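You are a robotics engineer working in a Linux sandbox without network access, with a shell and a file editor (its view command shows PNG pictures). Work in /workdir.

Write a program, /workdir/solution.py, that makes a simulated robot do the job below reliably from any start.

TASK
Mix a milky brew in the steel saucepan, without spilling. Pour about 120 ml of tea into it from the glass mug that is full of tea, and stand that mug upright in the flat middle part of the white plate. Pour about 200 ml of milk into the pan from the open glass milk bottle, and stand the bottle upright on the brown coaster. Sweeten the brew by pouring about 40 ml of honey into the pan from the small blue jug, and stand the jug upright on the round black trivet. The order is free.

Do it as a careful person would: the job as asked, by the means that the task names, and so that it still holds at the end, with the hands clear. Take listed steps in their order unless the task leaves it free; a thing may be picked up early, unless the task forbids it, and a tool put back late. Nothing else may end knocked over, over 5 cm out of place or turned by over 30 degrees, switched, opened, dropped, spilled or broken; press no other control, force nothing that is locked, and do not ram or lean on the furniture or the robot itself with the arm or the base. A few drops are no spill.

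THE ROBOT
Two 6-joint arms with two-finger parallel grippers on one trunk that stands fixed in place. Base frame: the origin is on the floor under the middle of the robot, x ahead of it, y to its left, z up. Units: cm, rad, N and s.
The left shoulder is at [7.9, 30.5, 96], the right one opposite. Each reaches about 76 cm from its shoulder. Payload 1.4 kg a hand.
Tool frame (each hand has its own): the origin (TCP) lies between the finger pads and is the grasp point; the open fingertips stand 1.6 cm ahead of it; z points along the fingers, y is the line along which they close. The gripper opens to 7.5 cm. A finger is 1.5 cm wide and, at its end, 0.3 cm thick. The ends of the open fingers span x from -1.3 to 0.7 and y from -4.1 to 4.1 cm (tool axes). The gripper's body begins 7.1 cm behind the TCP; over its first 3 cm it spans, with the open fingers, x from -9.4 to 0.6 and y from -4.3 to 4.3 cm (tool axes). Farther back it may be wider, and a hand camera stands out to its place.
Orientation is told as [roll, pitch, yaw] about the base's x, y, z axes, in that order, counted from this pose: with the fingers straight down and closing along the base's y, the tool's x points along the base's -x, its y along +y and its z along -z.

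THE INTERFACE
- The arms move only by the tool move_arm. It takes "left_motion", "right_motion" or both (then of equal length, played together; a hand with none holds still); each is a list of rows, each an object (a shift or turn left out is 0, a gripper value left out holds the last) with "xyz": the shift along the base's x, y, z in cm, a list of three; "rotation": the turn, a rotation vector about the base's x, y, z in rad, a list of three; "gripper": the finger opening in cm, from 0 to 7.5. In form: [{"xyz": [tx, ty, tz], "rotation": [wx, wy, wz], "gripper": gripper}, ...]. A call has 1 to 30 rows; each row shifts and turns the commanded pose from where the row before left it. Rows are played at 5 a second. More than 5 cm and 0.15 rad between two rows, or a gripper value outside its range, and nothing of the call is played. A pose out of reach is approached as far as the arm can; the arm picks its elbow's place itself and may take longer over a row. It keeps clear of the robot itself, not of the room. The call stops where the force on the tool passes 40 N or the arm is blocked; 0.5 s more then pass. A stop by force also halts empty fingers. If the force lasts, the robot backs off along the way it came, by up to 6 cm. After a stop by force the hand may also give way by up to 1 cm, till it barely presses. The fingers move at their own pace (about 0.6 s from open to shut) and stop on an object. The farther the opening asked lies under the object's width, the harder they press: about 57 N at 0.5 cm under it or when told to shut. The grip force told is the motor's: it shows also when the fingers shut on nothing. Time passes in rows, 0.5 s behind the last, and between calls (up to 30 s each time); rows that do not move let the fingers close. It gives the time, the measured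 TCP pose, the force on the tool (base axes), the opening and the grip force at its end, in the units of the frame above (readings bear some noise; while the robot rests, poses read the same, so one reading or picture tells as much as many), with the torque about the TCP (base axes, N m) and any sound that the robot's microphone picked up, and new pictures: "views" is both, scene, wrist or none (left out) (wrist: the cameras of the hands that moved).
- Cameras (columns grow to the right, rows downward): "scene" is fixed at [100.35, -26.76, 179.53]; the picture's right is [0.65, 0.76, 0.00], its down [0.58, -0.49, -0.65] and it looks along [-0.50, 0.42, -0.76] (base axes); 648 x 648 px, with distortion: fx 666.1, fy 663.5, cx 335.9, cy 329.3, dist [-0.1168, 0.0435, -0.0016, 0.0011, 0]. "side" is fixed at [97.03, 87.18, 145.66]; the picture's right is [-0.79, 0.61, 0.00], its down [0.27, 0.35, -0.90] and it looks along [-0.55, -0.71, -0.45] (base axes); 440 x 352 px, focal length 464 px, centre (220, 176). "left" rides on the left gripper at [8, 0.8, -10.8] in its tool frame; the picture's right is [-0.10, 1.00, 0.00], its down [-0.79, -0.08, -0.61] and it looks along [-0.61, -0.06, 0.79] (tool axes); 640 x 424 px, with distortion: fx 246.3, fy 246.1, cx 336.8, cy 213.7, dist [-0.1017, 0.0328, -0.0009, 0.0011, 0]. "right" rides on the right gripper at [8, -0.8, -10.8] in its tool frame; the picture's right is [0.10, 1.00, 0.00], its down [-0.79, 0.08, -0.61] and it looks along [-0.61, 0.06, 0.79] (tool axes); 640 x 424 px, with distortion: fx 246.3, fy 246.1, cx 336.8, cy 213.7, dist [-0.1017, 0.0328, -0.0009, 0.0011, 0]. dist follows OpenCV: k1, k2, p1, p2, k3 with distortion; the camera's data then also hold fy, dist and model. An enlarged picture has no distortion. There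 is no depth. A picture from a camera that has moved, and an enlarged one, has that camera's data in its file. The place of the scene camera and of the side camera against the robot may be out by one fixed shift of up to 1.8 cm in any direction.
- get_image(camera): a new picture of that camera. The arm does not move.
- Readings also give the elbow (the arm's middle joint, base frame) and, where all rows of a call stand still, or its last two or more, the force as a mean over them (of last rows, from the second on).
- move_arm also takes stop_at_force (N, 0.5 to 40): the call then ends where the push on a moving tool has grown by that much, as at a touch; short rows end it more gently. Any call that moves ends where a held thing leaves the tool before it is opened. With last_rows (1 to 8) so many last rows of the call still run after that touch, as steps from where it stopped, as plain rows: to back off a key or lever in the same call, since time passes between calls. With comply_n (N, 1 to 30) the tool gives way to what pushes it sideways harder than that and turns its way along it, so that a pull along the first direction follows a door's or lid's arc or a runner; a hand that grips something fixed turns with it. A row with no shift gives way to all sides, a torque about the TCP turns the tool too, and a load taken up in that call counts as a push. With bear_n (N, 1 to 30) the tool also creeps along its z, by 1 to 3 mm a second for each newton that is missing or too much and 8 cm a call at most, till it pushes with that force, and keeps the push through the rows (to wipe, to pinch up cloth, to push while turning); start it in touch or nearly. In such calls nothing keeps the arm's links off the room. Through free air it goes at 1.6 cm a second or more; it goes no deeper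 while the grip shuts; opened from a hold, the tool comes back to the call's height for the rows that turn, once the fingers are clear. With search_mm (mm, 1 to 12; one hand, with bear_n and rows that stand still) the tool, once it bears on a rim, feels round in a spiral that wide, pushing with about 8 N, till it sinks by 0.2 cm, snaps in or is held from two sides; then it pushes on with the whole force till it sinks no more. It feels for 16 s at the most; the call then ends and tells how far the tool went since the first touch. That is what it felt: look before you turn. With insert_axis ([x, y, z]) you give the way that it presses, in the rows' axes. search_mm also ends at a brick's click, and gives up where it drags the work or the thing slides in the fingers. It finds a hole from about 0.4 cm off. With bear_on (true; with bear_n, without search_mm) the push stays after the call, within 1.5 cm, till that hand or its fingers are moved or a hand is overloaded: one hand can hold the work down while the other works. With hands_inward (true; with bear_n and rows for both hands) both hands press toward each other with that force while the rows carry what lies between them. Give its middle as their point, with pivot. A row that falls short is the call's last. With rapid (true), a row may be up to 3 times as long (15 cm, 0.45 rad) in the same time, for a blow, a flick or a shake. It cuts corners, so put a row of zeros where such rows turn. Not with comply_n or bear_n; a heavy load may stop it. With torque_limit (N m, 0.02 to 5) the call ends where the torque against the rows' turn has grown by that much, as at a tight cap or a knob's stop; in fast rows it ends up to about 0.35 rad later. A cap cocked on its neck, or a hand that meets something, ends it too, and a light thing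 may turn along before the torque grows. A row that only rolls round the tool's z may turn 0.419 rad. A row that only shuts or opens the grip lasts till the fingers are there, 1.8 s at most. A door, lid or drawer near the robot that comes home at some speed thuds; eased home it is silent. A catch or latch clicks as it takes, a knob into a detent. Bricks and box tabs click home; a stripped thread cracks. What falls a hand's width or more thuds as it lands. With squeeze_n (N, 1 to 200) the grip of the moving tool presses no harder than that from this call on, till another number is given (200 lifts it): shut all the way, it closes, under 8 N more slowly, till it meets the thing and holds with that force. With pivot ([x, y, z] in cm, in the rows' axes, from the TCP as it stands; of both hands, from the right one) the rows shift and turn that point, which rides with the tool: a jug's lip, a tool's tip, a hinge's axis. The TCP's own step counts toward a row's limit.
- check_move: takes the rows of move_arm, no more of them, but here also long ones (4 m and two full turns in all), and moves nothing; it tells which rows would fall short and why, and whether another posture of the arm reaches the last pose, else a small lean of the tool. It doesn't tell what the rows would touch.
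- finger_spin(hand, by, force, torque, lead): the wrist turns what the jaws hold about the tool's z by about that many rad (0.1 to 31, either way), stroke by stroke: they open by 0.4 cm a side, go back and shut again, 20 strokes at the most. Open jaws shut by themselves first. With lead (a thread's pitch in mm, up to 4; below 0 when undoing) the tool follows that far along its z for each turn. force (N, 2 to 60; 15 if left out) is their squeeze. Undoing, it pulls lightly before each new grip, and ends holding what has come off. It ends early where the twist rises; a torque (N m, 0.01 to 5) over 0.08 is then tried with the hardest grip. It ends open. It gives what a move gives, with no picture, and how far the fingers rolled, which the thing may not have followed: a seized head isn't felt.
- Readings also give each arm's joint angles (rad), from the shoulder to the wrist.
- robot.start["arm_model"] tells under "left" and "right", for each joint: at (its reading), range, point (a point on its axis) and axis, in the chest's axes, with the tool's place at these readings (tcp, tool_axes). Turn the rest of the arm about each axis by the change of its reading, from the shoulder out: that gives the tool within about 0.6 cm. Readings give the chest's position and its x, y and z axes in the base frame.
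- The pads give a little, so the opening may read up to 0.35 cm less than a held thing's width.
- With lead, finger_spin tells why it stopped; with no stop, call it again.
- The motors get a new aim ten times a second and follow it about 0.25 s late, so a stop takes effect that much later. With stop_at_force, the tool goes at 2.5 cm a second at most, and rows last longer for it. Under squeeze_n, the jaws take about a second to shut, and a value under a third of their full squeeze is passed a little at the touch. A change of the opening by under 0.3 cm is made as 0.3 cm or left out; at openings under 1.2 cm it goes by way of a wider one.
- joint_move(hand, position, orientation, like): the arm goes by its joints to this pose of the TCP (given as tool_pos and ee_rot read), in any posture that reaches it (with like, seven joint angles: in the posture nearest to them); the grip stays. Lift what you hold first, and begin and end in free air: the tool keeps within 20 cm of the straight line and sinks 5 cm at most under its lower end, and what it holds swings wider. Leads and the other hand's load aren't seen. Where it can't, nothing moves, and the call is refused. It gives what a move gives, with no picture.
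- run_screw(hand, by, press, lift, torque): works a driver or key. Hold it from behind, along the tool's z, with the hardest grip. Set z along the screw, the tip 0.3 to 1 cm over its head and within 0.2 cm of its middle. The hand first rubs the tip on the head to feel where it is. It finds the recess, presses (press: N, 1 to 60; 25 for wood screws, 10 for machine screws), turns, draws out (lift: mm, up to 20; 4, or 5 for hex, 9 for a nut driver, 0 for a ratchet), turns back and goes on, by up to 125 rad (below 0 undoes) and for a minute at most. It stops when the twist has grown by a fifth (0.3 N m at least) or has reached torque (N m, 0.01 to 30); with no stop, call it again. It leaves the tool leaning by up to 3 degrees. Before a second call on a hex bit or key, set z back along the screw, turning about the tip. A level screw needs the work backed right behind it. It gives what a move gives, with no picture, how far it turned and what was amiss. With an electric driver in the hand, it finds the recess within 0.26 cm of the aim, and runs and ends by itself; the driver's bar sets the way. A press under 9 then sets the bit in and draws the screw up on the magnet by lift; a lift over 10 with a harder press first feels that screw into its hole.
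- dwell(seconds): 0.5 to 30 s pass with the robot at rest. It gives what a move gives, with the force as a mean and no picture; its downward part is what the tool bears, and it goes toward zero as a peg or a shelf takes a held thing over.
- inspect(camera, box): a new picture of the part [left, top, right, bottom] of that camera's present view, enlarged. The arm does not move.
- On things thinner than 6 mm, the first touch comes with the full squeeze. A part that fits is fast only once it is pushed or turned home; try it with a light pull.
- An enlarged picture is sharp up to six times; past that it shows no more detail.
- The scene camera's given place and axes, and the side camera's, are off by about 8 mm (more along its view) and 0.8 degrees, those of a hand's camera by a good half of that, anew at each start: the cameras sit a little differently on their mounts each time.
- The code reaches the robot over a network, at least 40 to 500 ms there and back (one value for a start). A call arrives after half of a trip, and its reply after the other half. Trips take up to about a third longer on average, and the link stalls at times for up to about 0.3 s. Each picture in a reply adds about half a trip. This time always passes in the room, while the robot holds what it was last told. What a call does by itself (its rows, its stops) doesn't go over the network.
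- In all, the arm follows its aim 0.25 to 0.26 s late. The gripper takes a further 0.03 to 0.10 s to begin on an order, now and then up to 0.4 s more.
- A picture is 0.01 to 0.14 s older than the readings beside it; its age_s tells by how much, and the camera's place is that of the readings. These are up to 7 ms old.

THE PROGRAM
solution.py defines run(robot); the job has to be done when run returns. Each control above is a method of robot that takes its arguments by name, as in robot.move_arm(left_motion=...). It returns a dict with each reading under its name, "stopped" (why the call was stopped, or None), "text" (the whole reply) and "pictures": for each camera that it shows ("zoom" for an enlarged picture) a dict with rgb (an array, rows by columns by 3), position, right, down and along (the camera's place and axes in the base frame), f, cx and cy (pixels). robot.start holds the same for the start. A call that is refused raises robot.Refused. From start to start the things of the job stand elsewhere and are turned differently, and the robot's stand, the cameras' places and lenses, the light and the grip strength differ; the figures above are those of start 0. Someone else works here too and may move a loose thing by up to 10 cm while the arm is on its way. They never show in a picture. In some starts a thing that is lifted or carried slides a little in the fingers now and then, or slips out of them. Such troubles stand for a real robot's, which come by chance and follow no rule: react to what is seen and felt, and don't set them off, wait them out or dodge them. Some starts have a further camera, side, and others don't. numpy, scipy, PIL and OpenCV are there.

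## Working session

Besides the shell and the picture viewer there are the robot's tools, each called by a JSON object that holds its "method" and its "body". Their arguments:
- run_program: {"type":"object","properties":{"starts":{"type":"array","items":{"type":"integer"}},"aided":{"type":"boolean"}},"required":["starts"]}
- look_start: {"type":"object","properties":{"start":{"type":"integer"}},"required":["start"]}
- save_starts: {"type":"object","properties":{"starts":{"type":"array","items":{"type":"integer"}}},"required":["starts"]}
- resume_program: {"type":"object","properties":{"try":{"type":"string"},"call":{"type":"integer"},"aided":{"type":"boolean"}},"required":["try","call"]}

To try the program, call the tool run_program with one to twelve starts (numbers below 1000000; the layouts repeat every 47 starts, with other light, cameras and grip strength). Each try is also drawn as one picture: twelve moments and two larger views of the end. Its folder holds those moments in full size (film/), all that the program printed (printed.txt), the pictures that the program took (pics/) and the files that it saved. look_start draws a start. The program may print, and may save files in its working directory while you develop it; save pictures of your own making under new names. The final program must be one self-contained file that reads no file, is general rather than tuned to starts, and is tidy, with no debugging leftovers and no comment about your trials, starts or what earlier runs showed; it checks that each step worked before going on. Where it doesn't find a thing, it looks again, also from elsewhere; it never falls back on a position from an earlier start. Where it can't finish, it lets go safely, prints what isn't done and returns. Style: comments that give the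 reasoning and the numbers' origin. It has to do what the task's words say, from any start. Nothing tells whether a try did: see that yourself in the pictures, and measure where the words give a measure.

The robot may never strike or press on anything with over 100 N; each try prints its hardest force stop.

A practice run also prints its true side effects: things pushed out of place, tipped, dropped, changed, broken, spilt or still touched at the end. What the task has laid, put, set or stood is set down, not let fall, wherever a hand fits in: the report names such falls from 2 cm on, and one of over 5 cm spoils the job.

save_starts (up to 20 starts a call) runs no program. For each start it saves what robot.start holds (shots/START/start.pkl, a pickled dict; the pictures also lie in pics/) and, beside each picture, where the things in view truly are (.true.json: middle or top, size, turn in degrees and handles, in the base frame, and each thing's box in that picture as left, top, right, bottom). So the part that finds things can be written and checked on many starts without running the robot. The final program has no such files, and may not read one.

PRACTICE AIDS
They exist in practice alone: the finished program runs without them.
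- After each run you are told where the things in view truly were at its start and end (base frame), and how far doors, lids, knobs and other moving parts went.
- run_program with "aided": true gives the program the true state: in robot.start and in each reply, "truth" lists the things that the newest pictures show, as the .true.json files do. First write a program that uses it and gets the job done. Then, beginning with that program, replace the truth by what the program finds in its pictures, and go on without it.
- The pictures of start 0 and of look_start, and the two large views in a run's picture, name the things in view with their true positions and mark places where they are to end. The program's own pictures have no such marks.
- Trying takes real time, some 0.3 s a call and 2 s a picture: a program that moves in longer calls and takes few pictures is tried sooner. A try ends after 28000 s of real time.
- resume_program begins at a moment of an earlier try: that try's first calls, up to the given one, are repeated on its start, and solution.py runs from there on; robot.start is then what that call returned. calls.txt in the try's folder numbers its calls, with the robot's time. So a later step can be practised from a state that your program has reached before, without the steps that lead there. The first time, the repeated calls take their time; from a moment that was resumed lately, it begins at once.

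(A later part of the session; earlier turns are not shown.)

```bash
cd /workdir; cat src/g_cook.py
```

```text
# ---------------------------------------------------------------- the job

CLOSE_SURE = 0.4  # SURE for a hand's camera at close range, where glass shows few edges
ERRANDS = 16      # in all; seven do when nothing goes wrong
TROUBLES = 12     # after so many it gives up
LOOKOUTS = (-8 * DEG, -24 * DEG, 10 * DEG)  # swings of the arm, one after the other if a thing isn't found


class Cook:
    def __init__(self, robot):
        self.arms = {hand: Arm(robot, hand) for hand in SIDE}
        self.eyes = Eyes(robot, self.arms)
        self.things = self.eyes.things
        self.first_places = {}
        self.full, self.left = {}, {}  # what each vessel held before its pour, and holds now, ml
        self.poured = set()
        self.failures = []  # grasps that went wrong
        self.errand = None
        self.origin = self.stand = None  # where its vessel was taken, and where it is taken or put now
        self.setbacks = 0                # since it was taken
        self.loose = 0.0                 # the opening at which it has slid too far

    # ------------------------------------------------------------ getting about

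    def fold(self, arm):
        """Takes the arm from its first pose to behind the worktop's edge. The fingers may stand
        close to the things, so they first go straight back at their own height."""
        out = hanging(arm.hand, SIDE[arm.hand] * azimuth_of(arm.pose.p - shoulder(arm.hand))).p
        arm.go(chain(Pose(np.r_[out[:2], arm.pose.p[2]], arm.pose.R), Pose(out, arm.pose.R)))
        arm.go(sweep(arm.hand, arm.aim, hanging(arm.hand, PARKED)))

    def travel(self, arm, end, watch=True):
        """Goes to that pose, and checks after each leg that no one has moved anything."""
        if self.is_parked(arm):
            arm.go(sweep(arm.hand, arm.aim, lookout(arm.hand)))
        mover = arm.mover()
        legs, safe = mover.route(arm.aim, end, self.things)
        print("travel", mover.dev, len(legs))  # DEV
        if watch and not safe:
            raise Trouble(f"the {arm.hand} arm finds no clear way")
        for leg in legs:
            arm.go(leg, 2.4 if arm.vessel is None else 1.6)
            moved = watch and self.eyes.refresh()
            if moved:
                raise Trouble(f"not where it was: {', '.join(moved)}")

    @staticmethod
    def is_parked(arm):
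        return np.linalg.norm(arm.aim.p - hanging(arm.hand, PARKED).p) < 8

    def park(self, arm):
        if not self.is_parked(arm):
            self.travel(arm, lookout(arm.hand), watch=False)
            arm.go(sweep(arm.hand, arm.aim, hanging(arm.hand, PARKED)))

    def survey(self):
        """Completes the map, and brings it and all cameras into line with the arms' readings."""
        eyes = self.eyes
        for swing in LOOKOUTS:
            eyes.search_missing("scene")
            for arm in self.arms.values():
                arm.go(sweep(arm.hand, arm.aim, lookout(arm.hand, swing)))
            shifts = [shift for shift in map(eyes.calibrate_hand, self.arms.values()) if shift is not None]
            if shifts:
                eyes.shift_map(-np.mean(shifts, 0) * [1, 1, 0])
            eyes.calibrate_side()
            for camera in eyes.fixed + list(SIDE):
                eyes.search_missing(camera)
            for name in self.things:
                if not SHAPES[name].flat and name not in eyes.settled:
                    eyes.face(name, ["scene", *SIDE])
            for arm in self.arms.values():
                self.park(arm)
            if len(self.things) == len(SHAPES):
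                break
        self.first_places = {**self.things, **self.first_places}

    # ------------------------------------------------------------ taking

    def aim_at(self, arm, name):
        """Finds the vessel from where the hand will come at it. It stands upright where the map has
        it, so what the hand's camera sees otherwise is the error of the arm's reading."""
        shape, pose = SHAPES[name], self.things[name]
        view = self.eyes.close(arm.hand, name, pose, 2.5)
        found, sure = locate(view, shape, pose, 2.5, 0.03 if name == "mug" else 0.05)
        if shape.labels:
            found, sure = follow(view, shape, faced(view, shape, found), grid(*[span(0.9, 0.1)] * 3), [0.3] * 3 + [0.02, 0.02, 0.05])
        keep("aim", view, name, found, sure=sure)  # DEV
        print("aim", found.p - pose.p, found.R[:2, 2] / DEG, wrap(azimuth_of(found.R[:, 0]) - azimuth_of(pose.R[:, 0])) / DEG, round(sure, 2))  # DEV
        if sure < CLOSE_SURE:
            raise Trouble(f"the {arm.hand} hand doesn't see the {name} before it")
        twist = turn(np.cross(found.R[:, 2], UP))
        arm.mend(twist, pose.p - arm.pose.p - twist @ (found.p - arm.pose.p))
        if name != "mug":  # whose clear handle shows better from above
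            self.things[name] = upright(pose.p, azimuth_of(found.R[:, 0]))
            if shape.spout and np.linalg.norm(turn_vector(self.things[name].R @ pose.R.T)) > 8 * DEG:
                raise Trouble(f"the {name} is turned otherwise than it seemed")

    def home_in(self, arm, name):
        """The same from nearer by, for the shift alone."""
        shape, pose = SHAPES[name], self.things[name]
        view = self.eyes.close(arm.hand, name, pose, 0.8)
        found, sure = follow(view, shape, pose, grid(*[span(0.6, 0.1)] * 3), [0.3] * 3 + [0.01, 0.01, 0.05])
        keep("home", view, name, found, sure=sure)  # DEV
        print("home", found.p - pose.p, found.R[:2, 2] / DEG, round(sure, 2))  # DEV
        if sure < CLOSE_SURE:
            raise Trouble(f"the {arm.hand} hand has lost sight of the {name}")
        arm.mend(np.eye(3), middle_of(shape, pose) - middle_of(shape, found))

    def take(self, grasp):
        arm, name, shape = self.arms[grasp.hand], grasp.vessel, SHAPES[grasp.vessel]
        self.eyes.settled.discard(name)
        stand = best_stand(grasp, self.things[name], self.things, [JOBS[name].mat])
        self.stand, self.origin, self.setbacks = stand, stand.pose, 0
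        goal = grasp.mover().tool_for(stand.pose)
        above = goal.shifted(grasp.grip.drop * UP)
        away = slides(above, stand.way).at(0).p - above.p
        self.travel(arm, above.shifted(away))
        arm.settle(0.4)
        self.aim_at(arm, name)
        stops = [(above.shifted(share * away), 0.2) for share in (0.8, 0.4, 0.0)]
        stops += [(goal.shifted(share * grasp.grip.drop * UP), 0.12) for share in (0.8, 0.4, 0.0) if grasp.grip.drop]
        for stop, within in stops:
            arm.go(stop, 1.0, keep_trim=True)
            arm.settle(within)
            self.home_in(arm, name)
        arm.go(goal, 1.0, keep_trim=True)
        arm.settle()
        self.shut_on(arm, grasp)
        arm.weight = JOBS[name].weight(self.left.get(name))
        arm.go(arm.aim, 0.8)
        arm.go(slides(arm.aim, stand.lift).at(slice(None, None, -1)), 0.8)
        self.see_hold(arm)

    def shut_on(self, arm, grasp):
        """Shuts the fingers. Their opening tells whether they hold the vessel where they should."""
        name, shape = grasp.vessel, SHAPES[grasp.vessel]
        arm.grip(0)
        print("shut", name, arm.opening)  # DEV
        low, high, forward, up = grasp.grip.amiss or (0, 0, 0, 0)
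        if low < arm.opening < high:
            arm.grip(OPEN)
            arm.go(arm.aim.shifted(forward * heading(azimuth_of(arm.aim.R[:, 2])) + up * UP), 0.5, keep_trim=True)
            arm.settle(0.1, 2)
            arm.grip(0)
            print("shut again", name, arm.opening)  # DEV
        self.loose = min(grasp.grip.loose, arm.opening - 0.1)
        if abs(arm.opening - grasp.grip.width) > 0.7:
            raise Trouble(f"the fingers shut to {arm.opening} cm on the {name}")
        hold = arm.pose.inverse() @ self.things.pop(name)
        axis = hold.p + grasp.grip.height * hold.R[:, 2]
        arm.vessel, arm.hold = name, hold.shifted(-axis * [0, 1, 0])  # the pads have centred it
        arm.centre = arm.hold.carry(shape.centre[None])[0]
        self.hold0 = arm.hold  # DEV
        self.see_hold(arm)

    def see_hold(self, arm):
        """Takes note of how the vessel has slid in the fingers. Gives the picture."""
        name, shape, view = arm.vessel, SHAPES[arm.vessel], self.eyes.wide(arm.hand, arm.vessel)
        arm.hold = self.errand.grasp.grip.mended(arm.hold, arm.opening)
        hold = self.hold0  # DEV
        if shape.glass:
            arm.hold = arm.hold.shifted(-slid_down(view, shape, arm.load()) * arm.hold.R[:, 2])
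            print("hold", name, round((hold.p - arm.hold.p) @ hold.R[:, 2], 2), np.round(slid_down.dev, 2), arm.opening)  # DEV
        else:
            arm.hold = swung(view, shape, arm.pose, arm.hold)
            print("hold", name, arm.hold.p - hold.p, turn_vector(arm.hold.R @ hold.R.T) / DEG, np.round(swung.dev, 2), arm.opening)  # DEV
        arm.centre = arm.hold.carry(shape.centre[None])[0]
        keep("hold", view, name, arm.load(), w=arm.opening, tool=tuple(arm.pose), t=arm.time)  # DEV
        return view

    def sight_load(self, arm):
        """Mends the arm's reading by where a fixed camera sees the held vessel among the things."""
        shape, load = SHAPES[arm.vessel], arm.load()
        for camera in self.eyes.fixed:
            if shown(self.eyes.expected(camera, arm.vessel), shape, load) > 0.4:
                view = self.eyes.close(camera, arm.vessel, load, 3)
                found, sure = locate(view, shape, load, 2.0, 0.04)
                shift = at_height(view, middle_of(shape, found), middle_of(shape, load)[2]) - middle_of(shape, load)
                keep("load " + camera, view, arm.vessel, found, sure=sure, load=tuple(load))  # DEV
                print("load", camera, shift, found.R[:2, 2] / DEG, load.R[:2, 2] / DEG, round(sure, 2))  # DEV
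                if sure > SURE - 0.15:
                    aim = arm.aim
                    arm.mend(np.eye(3), shift)
                    arm.go(aim, 0.8)
                    return

    # ------------------------------------------------------------ pouring

    def pour(self, arm):
        name = arm.vessel
        self.see_hold(arm)
        pour = plan_pour(self.errand.grasp._replace(hold=arm.hold), self.things)
        print("pour", name, round(pour.worth, 2))  # DEV
        if pour.worth < -1:
            self.take_back()
            raise Trouble(f"held like this, the {name} can't be tilted over the pan")
        self.travel(arm, arm.mover().tool_for(pour.vessel_at(pour.tilts[0])))
        arm.settle(0.4)
        self.see_hold(arm)
        self.sight_load(arm)
        try:
            (self.pour_by_level if SHAPES[name].glass else self.pour_honey)(arm, pour)
        except Trouble:
            if arm.vessel:
                self.lean(arm, pour, np.arccos(min(arm.load().R[2, 2], 1)), pour.tilts[0])
            raise
        self.poured.add(name)

    def check_hold(self, arm, pour):
        """Makes sure that the pour can go on with the vessel as it now sits in the fingers."""
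        if arm.opening < self.loose:
            self.take_back()
            raise Trouble(f"the {arm.vessel} has slid too far in the fingers, and is to be taken anew")
        mover = arm.mover()
        if mover.clearance(mover.tool_for(pour.vessel_at(pour.tilts)), self.things) < min(pour.worth, 0) - 1.5:
            raise Trouble(f"the {arm.vessel} has swung in the fingers, and needs another way of pouring")

    def take_back(self):
        """Changes the errand: the vessel is to go back to where it came from."""
        self.errand = self.errand._replace(pours=False, rest_at=self.origin)

    def lean(self, arm, pour, start, end):
        """Tilts the vessel at leisure, within the range in which nothing runs out."""
        arm.go(arm.mover().tool_for(pour.vessel_at(np.linspace(start, end, 9))), 1.8)
        arm.settle(0.4, 3)

    def tip(self, arm, pour, tilts, volume):
        """Tilts the vessel to each of `tilts`, one a row, while it empties down to `volume`."""
        path = arm.mover().tool_for(pour.vessel_at(np.asarray(tilts)))
        weights = np.linspace(arm.weight, JOBS[arm.vessel].weight(volume), len(tilts))
        arm.aim, arm.weight = path.at(-1), weights[-1]
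        arm.step_through(arm.commands_for(path, weights))

    def gauge(self, arm, expected, doubt):
        """What the upright vessel holds, ml, given what it should hold and how doubtful that is."""
        arm.wait(1.0)
        view = self.see_hold(arm)
        volume = liquid_volume(view, SHAPES[arm.vessel], arm.load(), expected, doubt)
        keep("gauge", view, arm.vessel, arm.load(), expected=expected, doubt=doubt, volume=volume)  # DEV
        print("gauge", arm.vessel, round(expected), volume and round(volume), np.round(liquid_volume.dev, 2))  # DEV
        return volume

    def pour_by_level(self, arm, pour):
        """Pours in portions. The vessel's shape tells the tilt that leaves a given amount in it, but
        the hand's true tilt is some degrees off, and a degree is 7 ml of tea or 16 ml of milk. So a
        little over half is poured first, and the level after it tells how far off the tilt is."""
        name, shape, job = arm.vessel, SHAPES[arm.vessel], JOBS[arm.vessel]
        tilts = np.arange(110, 30, -0.5) * DEG
        stays = shape.retained(tilts)
        ready, rate, bias = {"mug": (42, 1.5, 0.0), "bottle": (72, 0.8, 5.0)}[name] * np.array(DEG)
        held = self.left.get(name, job.usual)
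        self.left[name] = self.gauge(arm, held, 0.2 * job.usual) or held
        goal = self.full.setdefault(name, self.left[name]) - job.millilitres
        for _ in range(4):
            held = self.left[name]
            if held - goal < 0.08 * job.millilitres:
                break
            expected = max(goal + 0.03 * (held - goal), held - 0.55 * job.millilitres if held - goal > 0.8 * job.millilitres else 0)
            top = min(np.interp(expected, stays, tilts) + bias, (job.steepest + 8) * DEG)
            self.check_hold(arm, pour)
            self.lean(arm, pour, pour.tilts[0], ready)
            self.left[name] = expected
            # A brisk tilt makes a stream that leaves the lip instead of running down the wall.
            self.tip(arm, pour, np.r_[np.linspace(ready, top - 10 * rate, 4)[1:], top - rate * np.arange(10)[::-1], top, top], expected)
            print("top", name, round(top / DEG, 1), "read", round(np.arccos(arm.load().R[2, 2]) / DEG, 1))  # DEV
            self.tip(arm, pour, top - np.array([4, 11, 18, 25, 30, 33]) * DEG, expected)
            self.lean(arm, pour, top - 33 * DEG, pour.tilts[0])
            self.left[name] = self.gauge(arm, expected, 0.3 * job.millilitres) or expected
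            arm.weight = job.weight(self.left[name])
            bias = top - np.interp(self.left[name], stays, tilts) + 2 * DEG * (held - self.left[name] < 5)
        say(name, round(self.full[name]), "->", round(self.full[name] - self.left[name]), "bias", round(bias / DEG, 1), end="; ")  # DEV

    def pour_honey(self, arm, pour):
        """The jug hides its level, so it is tilted until honey shows in its spout. The first 3 degrees
        beyond that bring the honey to the lip, and each further one pours 2.5 ml."""
        name, job = arm.vessel, JOBS[arm.vessel]
        self.check_hold(arm, pour)
        if name not in self.full:
            self.lean(arm, pour, pour.tilts[0], 55 * DEG)
            areas, tilts = [0.0], [55 * DEG]
            while areas[-1] < 0.3 and tilts[-1] < 74 * DEG:
                tilts.append(tilts[-1] + 2 * DEG)
                self.tip(arm, pour, [tilts[-1]] * 3, job.usual)
                areas.append(amber_area(self.see_hold(arm), arm.load()))
                print("amber", round(tilts[-1] / DEG), round(np.arccos(arm.load().R[2, 2]) / DEG, 1), round(areas[-1], 2))  # DEV
            onset = np.interp(0.3, areas[-2:], tilts[-2:])
            self.full[name], self.honey_top = job.usual, onset + (1 + job.millilitres / 2.5) * DEG
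            start = tilts[-1]
        else:
            start = 55 * DEG
            self.lean(arm, pour, pour.tilts[0], start)
        top, self.left[name] = self.honey_top, job.usual - job.millilitres
        self.tip(arm, pour, np.linspace(start, top, 10)[1:], job.usual - job.millilitres / 2)
        for _ in range(2):
            arm.wait(1.5)
            self.see_hold(arm)
            self.tip(arm, pour, [top] * 3, self.left[name])
        print("top jug", round(top / DEG, 1), "read", round(np.arccos(arm.load().R[2, 2]) / DEG, 1))  # DEV
        say("jug top", round(top / DEG, 1), end="; ")  # DEV
        self.tip(arm, pour, top - np.arange(1, 7) * 4 * DEG, self.left[name])
        arm.wait(2.0)  # the last thread of honey breaks off
        self.lean(arm, pour, top - 24 * DEG, pour.tilts[0])

    # ------------------------------------------------------------ putting down

    def put(self, arm):
        name, job, rest_at = arm.vessel, JOBS[arm.vessel], self.errand.rest_at
        self.see_hold(arm)
        grasp = self.errand.grasp._replace(hold=arm.hold)
        self.stand = stand = plan_on_mat(grasp, self.things) if rest_at is None else best_stand(grasp, rest_at, self.things)
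        print("put", name, stand.pose.p, round(stand.worth, 2))  # DEV
        self.travel(arm, slides(grasp.mover().tool_for(stand.pose), stand.lift).at(0))
        arm.settle(0.4)
        self.see_hold(arm)
        self.sight_load(arm)
        goal = arm.mover().tool_for(stand.pose)
        arm.go(chain(slides(goal, stand.lift).at(slice(1, -1)), goal.shifted(0.8 * UP)), 0.8)
        arm.settle(0.25)
        # The hand stops making up for the weight as it sinks, so whatever is below takes it over.
        path, weights = line(arm.aim, goal.shifted(-0.7 * UP), 10), np.linspace(1.3, 0, 10).clip(0, 1) * arm.weight
        arm.aim, arm.weight = path.at(-1), 0.0
        arm.step_through(arm.commands_for(path, weights))
        load = arm.load()
        print("down", load.p - stand.pose.p, load.R[:2, 2] / DEG, round(arm.borne(), 1))  # DEV
        # A vessel that has slid down in the fingers touches early, and one that has slid up late.
        if not -1.5 < load.p[2] - stand.pose.p[2] < 2.0 + 0.5 * self.setbacks:
            arm.weight = job.weight(self.left.get(name))
            raise Trouble(f"the {name} came down {load.p[2] - stand.pose.p[2]:.1f} cm off the height of its place")
        arm.go(arm.pose, 0.5)
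        self.things[name] = upright(np.r_[load.p[:2], stand.pose.p[2]], azimuth_of(load.R[:, 0]))
        arm.vessel = None
        self.withdraw(arm)
        self.eyes.confirm(name)
        if self.on_mat(name):
            self.eyes.settled.add(name)

    def withdraw(self, arm):
        """Opens the hand, draws it off the way that was planned for this grip, and parks the arm."""
        arm.weight = 0.0
        arm.grip(OPEN)
        above = arm.aim.shifted(self.errand.grasp.grip.drop * UP)
        arm.go(slides(above, self.stand.way).at(slice(None, None, -1)), 1.0)
        self.park(arm)

    # ------------------------------------------------------------ the course of the job

    def on_mat(self, name):
        job = JOBS[name]
        return (name in self.things and job.mat in self.things
                and np.hypot(*(self.things[name].p - self.things[job.mat].p)[:2]) < job.leeway + 2.0)

    def unfinished(self):
        return [name for name in JOBS if name not in self.poured or not self.on_mat(name)]

    def preference(self, grasp):
        """What counts for a grasp besides room: that it hasn't failed, and shows the liquid's level."""
        failed = sum(other.hand == grasp.hand and np.allclose(other.hold.R, grasp.hold.R) for other in self.failures)
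        bare = np.mean(~SHAPES[grasp.vessel].labelled(azimuth_of(grasp.eye()) + span(55 * DEG, 5 * DEG), 5.0, 0.3))
        return -0.3 * failed - (0.0 if grasp.vessel in self.poured else 4 * max(0.2 - bare, 0))

    def choose(self):
        """The next errand: in the order of JOBS, unless a vessel is hemmed in and another isn't."""
        # The strip of worktop that the jug first stands in is bare, and so are the vessels' first places.
        spots = [pose.p * [1, 1, 0] + COUNTER * UP for name, pose in self.first_places.items() if name in JOBS]
        errands = []
        for name in self.unfinished():
            if {name, "pan", JOBS[name].mat} <= set(self.things):
                strip = self.first_places.get("jug", self.things[name]).p + grid([0], span(24, 6), [0])
                errands.append(plan_errand(name, self.things, name not in self.poured, np.vstack([strip, *spots]), self.preference))
                e = errands[-1]  # DEV
                print("errand", name, round(e.worth, 2), e.grasp.hand, e.grasp.grip.height, e.pours, e.rest_at and e.rest_at.p)  # DEV
                if errands[-1].tightest() > -0.3:
                    break
        return max((errand for errand in errands if errand.tightest() > -0.9), key=Errand.tightest, default=None)

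    def holder(self):
        return next((arm for arm in self.arms.values() if arm.vessel), None)

    def recover(self):
        """After trouble, a vessel that is still held stays so, but after the third setback it is to
        go back. Empty hands draw off, and the map is made anew."""
        if self.holder():
            self.setbacks += 1
            if self.setbacks > 2:
                self.take_back()
            for camera in self.eyes.fixed:
                self.eyes.search_missing(camera)
            return
        name = None
        if self.errand:
            arm, name = self.arms[self.errand.grasp.hand], self.errand.grasp.vessel
            if arm.lost:  # it is looked for below where it was
                load, arm.lost = arm.lost[1], None
                self.things[name] = upright(np.r_[load.p[:2], self.eyes.height_at(name, load.p)], azimuth_of(load.R[:, 0]))
            if arm.opening < OPEN - 0.3 or (name in self.things and np.hypot(*(self.things[name].p - arm.pose.p)[:2]) < 6):
                self.failures.append(self.errand.grasp)
                self.withdraw(arm)
        for arm in self.arms.values():
            if len(self.things) < len(SHAPES) and not self.is_parked(arm):
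                arm.go(arm.aim.shifted(max(lookout(arm.hand).p[2] - arm.aim.p[2], 0) * UP))  # above whatever is lost
            self.park(arm)
        if name in self.things:
            self.eyes.confirm(name)
        self.eyes.refresh()
        self.survey()

    def run_errand(self):
        """Carries on with the vessel in hand, or takes the next. Tells whether there was one."""
        arm = self.holder()
        if arm is None:
            if self.eyes.refresh() and len(self.things) < len(SHAPES):
                self.survey()
            self.errand = self.choose()
            if self.errand is None:
                return False
            arm = self.arms[self.errand.grasp.hand]
            self.take(self.errand.grasp)
        if self.errand.pours and arm.vessel not in self.poured:
            self.pour(arm)
        self.put(arm)
        return True

    def begin(self):
        for arm in self.arms.values():
            self.fold(arm)
        self.survey()

    def work(self):
        prepare, errands, troubles = self.begin, 0, 0
        while (errands < ERRANDS and troubles < TROUBLES) or (self.holder() and troubles < TROUBLES + 4):
            if troubles >= TROUBLES:
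                self.take_back()
            try:
                if prepare:
                    prepare()
                prepare = None
                if not self.run_errand():
                    break
                errands += 1
            except Trouble as trouble:
                say("Trouble:", trouble)  # DEV
                prepare, troubles = self.recover, troubles + 1
        for name in self.unfinished():
            say("Not done:", name)  # DEV


def run(robot):
    Cook(robot).work()
```

```bash
cd /workdir/dev; cat show.py; echo ------; cat t32.py; echo -----; cat p13.py; cat mkcal.py; ls ../runs | tail -20
```

```text
from sol import *
import pickle,sys,glob
np.set_printoptions(precision=2,suppress=True,linewidth=200)
def last(s): return sorted(glob.glob(f'/workdir/runs/*_start{s}'))[-1] if str(s).isdigit() else sorted(glob.glob(f'/workdir/runs/{s}*'),key=len)[0]
def logs(s): return pickle.load(open(last(s)+'/log.pkl','rb'))
def view(d):
    c=Pose(*d['cam']);v=View(dict(rgb=cv2.imdecode(d['jpg'],1),position=c.p,right=c.R[:,0],down=c.R[:,1],along=c.R[:,2],f=d['focal'][0],fy=d['focal'][1],cx=d['centre'][0]+.5,cy=d['centre'][1]+.5,dist=d['dist']))
    v.white=d['white'];v.screens=d['screens'].astype(float);return v
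def dots(im,v,P,col,r=1.2):
    for u in v.project(P):
        if np.abs(u).max()<3000: cv2.circle(im,(int(u[0]*16),int(u[1]*16)),int(r*16),col,-1,cv2.LINE_AA,4)
def drawn(v,items=(),marks=None):
    im=v.rgb[:,:,::-1].copy()
    for n,p in items:
        P,_=seen_outline(v,SHAPES[n],p);ok=v.sees(P);dots(im,v,P[ok],(0,255,0));dots(im,v,P[~ok],(0,0,255),.8)
    if marks is not None: dots(im,v,np.array(marks),(255,255,0),1)
    return im[::-1,::-1].copy() if v.camera.R[2,1]>0.05 else im
def sheet(items,cols=4,w=480,out='/workdir/viz/m.png'):
    from mont import montage
    montage([(t,im[:,:,::-1]) for t,im in items],out,cols,w)
def pic(d,over=True): return drawn(view(d),[(d['name'],Pose(*d['pose']))] if over and d['pose'] is not None else [],d.get('marks') if over else None)
if __name__=='__main__':
    items=[]
    for s in sys.argv[1].split(','):
        L,V=logs(s);sel=sys.argv[2] if len(sys.argv)>2 else ''
        if sel=='?': print([(i,d['tag'],d['name']) for i,d in enumerate(V)]);continue
        idx=eval(sel) if sel[:1] in '[r' and sel[:2]!='re' and sel[:2]!='ri' and sel else [i for i,d in enumerate(V) if __import__('re').search(sel,f"{d['tag']} {d['name']}")]
        items+=[(f"{s}/{i} {V[i]['tag']}",pic(V[i],len(sys.argv)<6)) for i in idx if i<len(V)]
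    if items: sheet(items[:40],*[int(a) for a in sys.argv[3:5]])
------
from show import *
sh=SHAPES['bottle']
def strip(v,pose,az0,levels=np.arange(0.8,12.5,0.04)):
    az=az0+span(66*DEG,1.5*DEG);outward=heading(az)*(sh.radius(levels)-0.25)[:,None,None]
    heights=levels[:,None]-outward@pose.R[2]/pose.R[2,2]
    return sample(v.rgb,v.project(pose.carry(outward+heights[...,None]*UP)))[::-1],sh.labelled(az,heights,0.0)[::-1]
rows=[]
for s in eval(sys.argv[1]):
    L,V=logs(f'029_start{s}');G=[d for d in V if d['tag']=='gauge' and d['name']=='bottle'];ims=[];ref=None
    for d in G[:4]:
        v=view(d);p=Pose(*d['pose'])
        p2,_=fit(v,sh,p,[0.2]*3+[0.01,0.01,0.12],0.5)
        print(s,(p2.p-p.p)@p.R,turn_vector(p.R.T@p2.R)/DEG,round(on_edges(v,sh,p),2),round(on_edges(v,sh,p2),2))
        az0=azimuth_of((v.eye-p2.p)@p2.R);im,m=strip(v,p2,az0);im=im.copy()
        t=np.log(cv2.GaussianBlur(im,(0,0),1.5).astype(float)+15)
        e=cv2.Canny(m.astype(np.uint8)*255,1,2)>0;im[e]=(0,255,0);ims.append(im)
        if ref is None: ref=t
        else: ims.append(np.repeat(np.clip(np.linalg.norm(t-ref,axis=-1)/0.4*255,0,255).astype(np.uint8)[...,None],3,-1))
    im=np.hstack(ims[:5]);im=np.pad(im,((0,4),(0,89*5+10-im.shape[1]),(0,0)));cv2.putText(im,str(s),(2,14),0,0.5,(255,0,0),2);rows.append(im)
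im=np.vstack([np.hstack(rows[i:i+4]) for i in range(0,len(rows),4)]);cv2.imwrite('../viz/m.png',im[:,:,::-1])
-----

CAL=__CAL__
def main(robot):
    key=np.r_[robot.start['left_tool_pos'],robot.start['pictures']['scene']['position']]
    plan=next(v for p,v in CAL if np.abs(np.array(p)-key).max()<0.15)
    global plan_pour
    real=plan_pour
    def off(g,T):
        SHAPES['pan2']=SHAPES['pan']
        try: return max((real(g,dict(T,pan2=T['pan'],pan=upright(T['pan'].p+d,0))) for d in ([-10,20,0],[-8,-34,0],[-16,0,0])),key=lambda P:P.worth)
        finally: del SHAPES['pan2']
    C=Cook(robot);u=C.unfinished
    for v in plan:
        if v[0]=='*': plan_pour=off;v=v[1:];C.unfinished=lambda:[v] if v not in C.poured else [];C.put=(lambda put:lambda arm:put(arm) if v not in C.poured else 1/0)(C.put)
        else: C.unfinished=lambda:[n for n in u() if n==v]
        try: C.work()
        except ZeroDivisionError: say('CAL',v);break
        C.begin=lambda:None
    say('t',round(max(a.time for a in C.arms.values())),'calls',len(LOG))
import pickle,sys,numpy as np
plan=eval(sys.argv[1]);out=[]
for s,v in plan.items():
    st=pickle.load(open(f'/workdir/shots/{s}/start.pkl','rb'));out.append((np.r_[st['left_tool_pos'],st['pictures']['scene']['position']].round(2).tolist(),v))
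open('p13x.py','w').write(open('p13.py').read().replace('__CAL__',repr(out)))
028_start14
028_start15
028_start16
028_start17
028_start19
028_start26
028_start3
028_start8
029_start1
029_start12
029_start14
029_start15
029_start16
029_start20
029_start21
029_start22
029_start23
029_start24
029_start27
029_start8
```

```bash
cd /workdir/runs; for d in 029_*; do echo "== $d"; grep -hE "^(gauge bottle|top bottle|shut bottle|bottle|Trouble)" $d/out.txt $d/*/out.txt 2>/dev/null; done; ls 029_start1
```

```text
== 029_start1
shut bottle 6.97
gauge bottle 355 264 [0.7  0.53]
top bottle 91.1 read 91.3
gauge bottle 154 53 [0.75 0.58]
bottle 264 -> 212 bias -1.5
== 029_start12
shut bottle 6.99
gauge bottle 355 317 [0.72 0.53]
top bottle 88.1 read 88.3
gauge bottle 207 131 [0.74 0.46]
bottle 317 -> 186 bias 0.7
== 029_start14
shut bottle 6.99
gauge bottle 355 340 [0.67 0.58]
top bottle 86.8 read 86.3
gauge bottle 230 215 [0.7  0.42]
top bottle 90.9 read 90.7
gauge bottle 143 133 [0.7  0.45]
bottle 340 -> 207 bias 3.6
== 029_start15
shut bottle 7.01
Trouble: the bottle slipped out of the left hand
shut bottle 6.96
gauge bottle 355 315 [0.7  0.52]
top bottle 88.2 read 88.5
gauge bottle 205 124 [0.76 0.51]
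bottle 315 -> 192 bias 0.3
== 029_start16
shut bottle 7.17
gauge bottle 355 312 [0.54 0.5 ]
top bottle 88.4 read 88.5
gauge bottle 202 149 [0.68 0.41]
top bottle 90.5 read 90.6
gauge bottle 113 94 [0.57 0.49]
bottle 312 -> 218 bias 0.8
== 029_start20
shut bottle 7.0
gauge bottle 355 279 [0.62 0.47]
top bottle 90.3 read 90.2
gauge bottle 169 80 [0.74 0.47]
bottle 279 -> 199 bias -0.3
Trouble: the left arm finds no clear way
Trouble: the left arm finds no clear way
Trouble: the left arm finds no clear way
== 029_start21
shut bottle 6.98
gauge bottle 355 357 [0.54 0.65]
top bottle 85.9 read 86.1
gauge bottle 247 181 [0.78 0.52]
top bottle 87.2 read 87.1
gauge bottle 158 143 [0.77 0.5 ]
bottle 357 -> 215 bias 0.4
== 029_start22
shut bottle 7.13
gauge bottle 355 322 [0.49 0.51]
top bottle 87.9 read 87.9
gauge bottle 212 148 [0.78 0.46]
top bottle 89.3 read 89.1
gauge bottle 123 108 [0.78 0.39]
bottle 322 -> 214 bias 0.5
== 029_start23
shut bottle 6.95
gauge bottle 355 332 [0.66 0.51]
top bottle 87.3 read 87.0
gauge bottle 222 192 [0.75 0.38]
top bottle 90.6 read 89.8
gauge bottle 134 131 [0.78 0.47]
bottle 332 -> 201 bias 3.2
== 029_start24
shut bottle 7.08
gauge bottle 355 311 [0.78 0.51]
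top bottle 88.5 read 88.6
gauge bottle 201 177 [0.49 0.72]
top bottle 92.1 read 92.1
gauge bottle 113 141 [0.48 0.56]
top bottle 93.8 read 94.0
gauge bottle 112 140 [0.5  0.57]
top bottle 97.4 read 97.4
gauge bottle 112 118 [0.5  0.54]
bottle 311 -> 193 bias 9.2
== 029_start27
shut bottle 7.0
gauge bottle 355 338 [0.62 0.73]
top bottle 87.0 read 87.1
gauge bottle 228 204 [0.62 0.61]
top bottle 90.6 read 90.5
gauge bottle 140 135 [0.7  0.57]
bottle 338 -> 202 bias 3.4
== 029_start8
shut bottle 7.11
gauge bottle 355 316 [0.81 0.49]
top bottle 88.2 read 88.5
gauge bottle 206 221 [0.57 0.72]
top bottle 94.0 read 94.1
gauge bottle 119 82 [0.6  0.61]
bottle 316 -> 234 bias 3.5
shut bottle 7.11
calls.txt
film
film.png
log.pkl
out.txt
pics
printed.txt
solution.py
```

```bash
cd /workdir/dev; export OMP_NUM_THREADS=1 OPENBLAS_NUM_THREADS=1; python3 show.py 029_start24,029_start1,029_start8,029_start27 "gauge bottle" 4 480 x
```

```text
(no output)
```

View /workdir/viz/m.png

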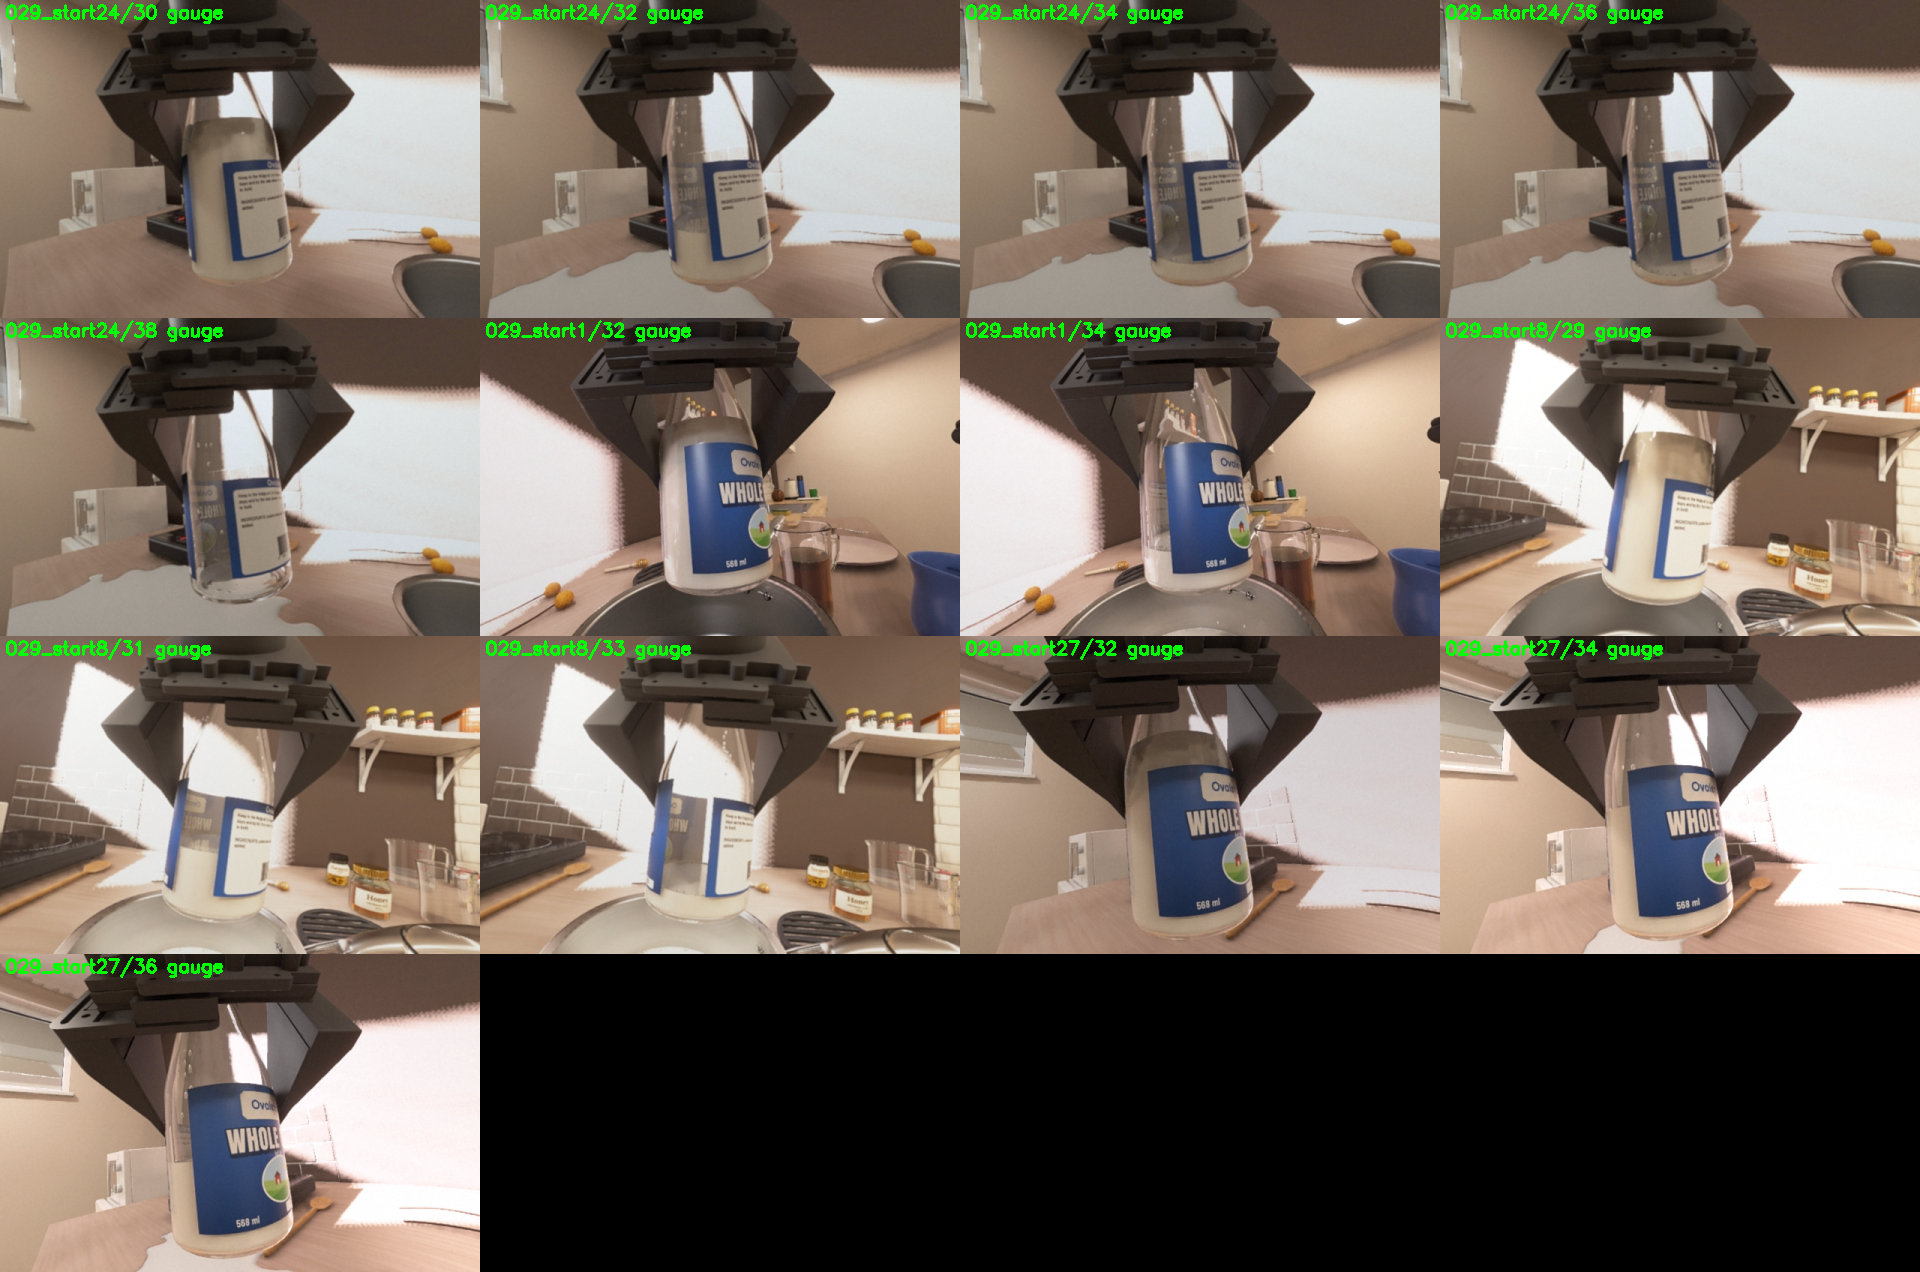

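```bash
cd /workdir/dev; export OMP_NUM_THREADS=1 OPENBLAS_NUM_THREADS=1; python3 t32.py "[1,8,12,14,15,16,20,21,22,23,24,27]"
```

```text
1 [ 0.05 -0.13  0.02] [-0.05 -0.07  0.56] 0.44 0.45
1 [ 0.09 -0.16  0.03] [-0.23 -0.07  0.99] 0.41 0.46
8 [ 0.15 -0.02 -0.02] [ 0.21 -0.14 -0.48] 0.34 0.46
8 [ 0.14 -0.03 -0.02] [ 0.15 -0.17 -0.43] 0.36 0.45
8 [-0.01 -0.07 -0.01] [ 0.07 -0.04 -1.  ] 0.36 0.37
12 [-0.19  0.01 -0.03] [ 0.21  0.16 -0.72] 0.29 0.47
12 [-0.15  0.06 -0.02] [ 0.15  0.07 -0.56] 0.27 0.45
14 [ 0.   -0.22  0.06] [-0.2   0.08  1.05] 0.32 0.38
14 [ 0.09 -0.4   0.03] [-0.38  0.05  0.48] 0.25 0.4
14 [ 0.11 -0.38  0.08] [-0.61  0.28 -1.88] 0.26 0.42
15 [-0.02 -0.26 -0.04] [0.15 0.08 1.78] 0.33 0.47
15 [-0.03 -0.21 -0.09] [0.24 0.13 2.02] 0.32 0.46
16 [ 0.04 -0.12 -0.02] [-0.57  0.19  1.85] 0.43 0.53
16 [-0.04 -0.03 -0.02] [-0.38  0.3   2.3 ] 0.42 0.49
16 [ 0.   -0.08 -0.  ] [-0.34  0.13  2.03] 0.41 0.48
20 [ 0.07  0.01 -0.02] [-0.29 -0.34  5.56] 0.38 0.5
20 [ 0.05  0.03 -0.02] [-0.76 -0.68  6.27] 0.36 0.48
21 [-0.31 -0.19 -0.01] [-0.18  0.63 11.56] 0.33 0.5
21 [-0.27 -0.23 -0.02] [-0.16  0.52 11.38] 0.33 0.47
21 [-0.24 -0.16 -0.  ] [-0.12  0.48 11.3 ] 0.35 0.47
22 [ 0.09 -0.14 -0.01] [-0.45 -0.16 -0.63] 0.35 0.41
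22 [-0.03 -0.15 -0.04] [-0.55 -0.16  3.59] 0.27 0.42
22 [-0.04 -0.15 -0.02] [-0.39 -0.26  3.79] 0.27 0.42
23 [ 0.08  0.07 -0.01] [0.04 0.04 0.48] 0.43 0.48
23 [0.05 0.07 0.  ] [ 0.06 -0.09  0.34] 0.46 0.47
23 [0.05 0.06 0.01] [ 0.02 -0.09  0.29] 0.44 0.46
24 [-0.17 -0.11 -0.01] [-0.01  0.17  0.56] 0.34 0.47
24 [-0.22 -0.05 -0.02] [0.1  0.22 0.69] 0.33 0.46
24 [-0.25 -0.01 -0.02] [0.14 0.25 0.7 ] 0.34 0.46
24 [-0.25  0.02 -0.03] [0.19 0.19 0.62] 0.34 0.44
27 [ 0.02  0.05 -0.04] [-0.24 -0.39 -0.48] 0.33 0.36
27 [ 0.08  0.06 -0.05] [-0.21 -0.32 -0.38] 0.3 0.37
27 [ 0.05  0.07 -0.05] [-0.21 -0.37 -0.53] 0.31 0.37
```

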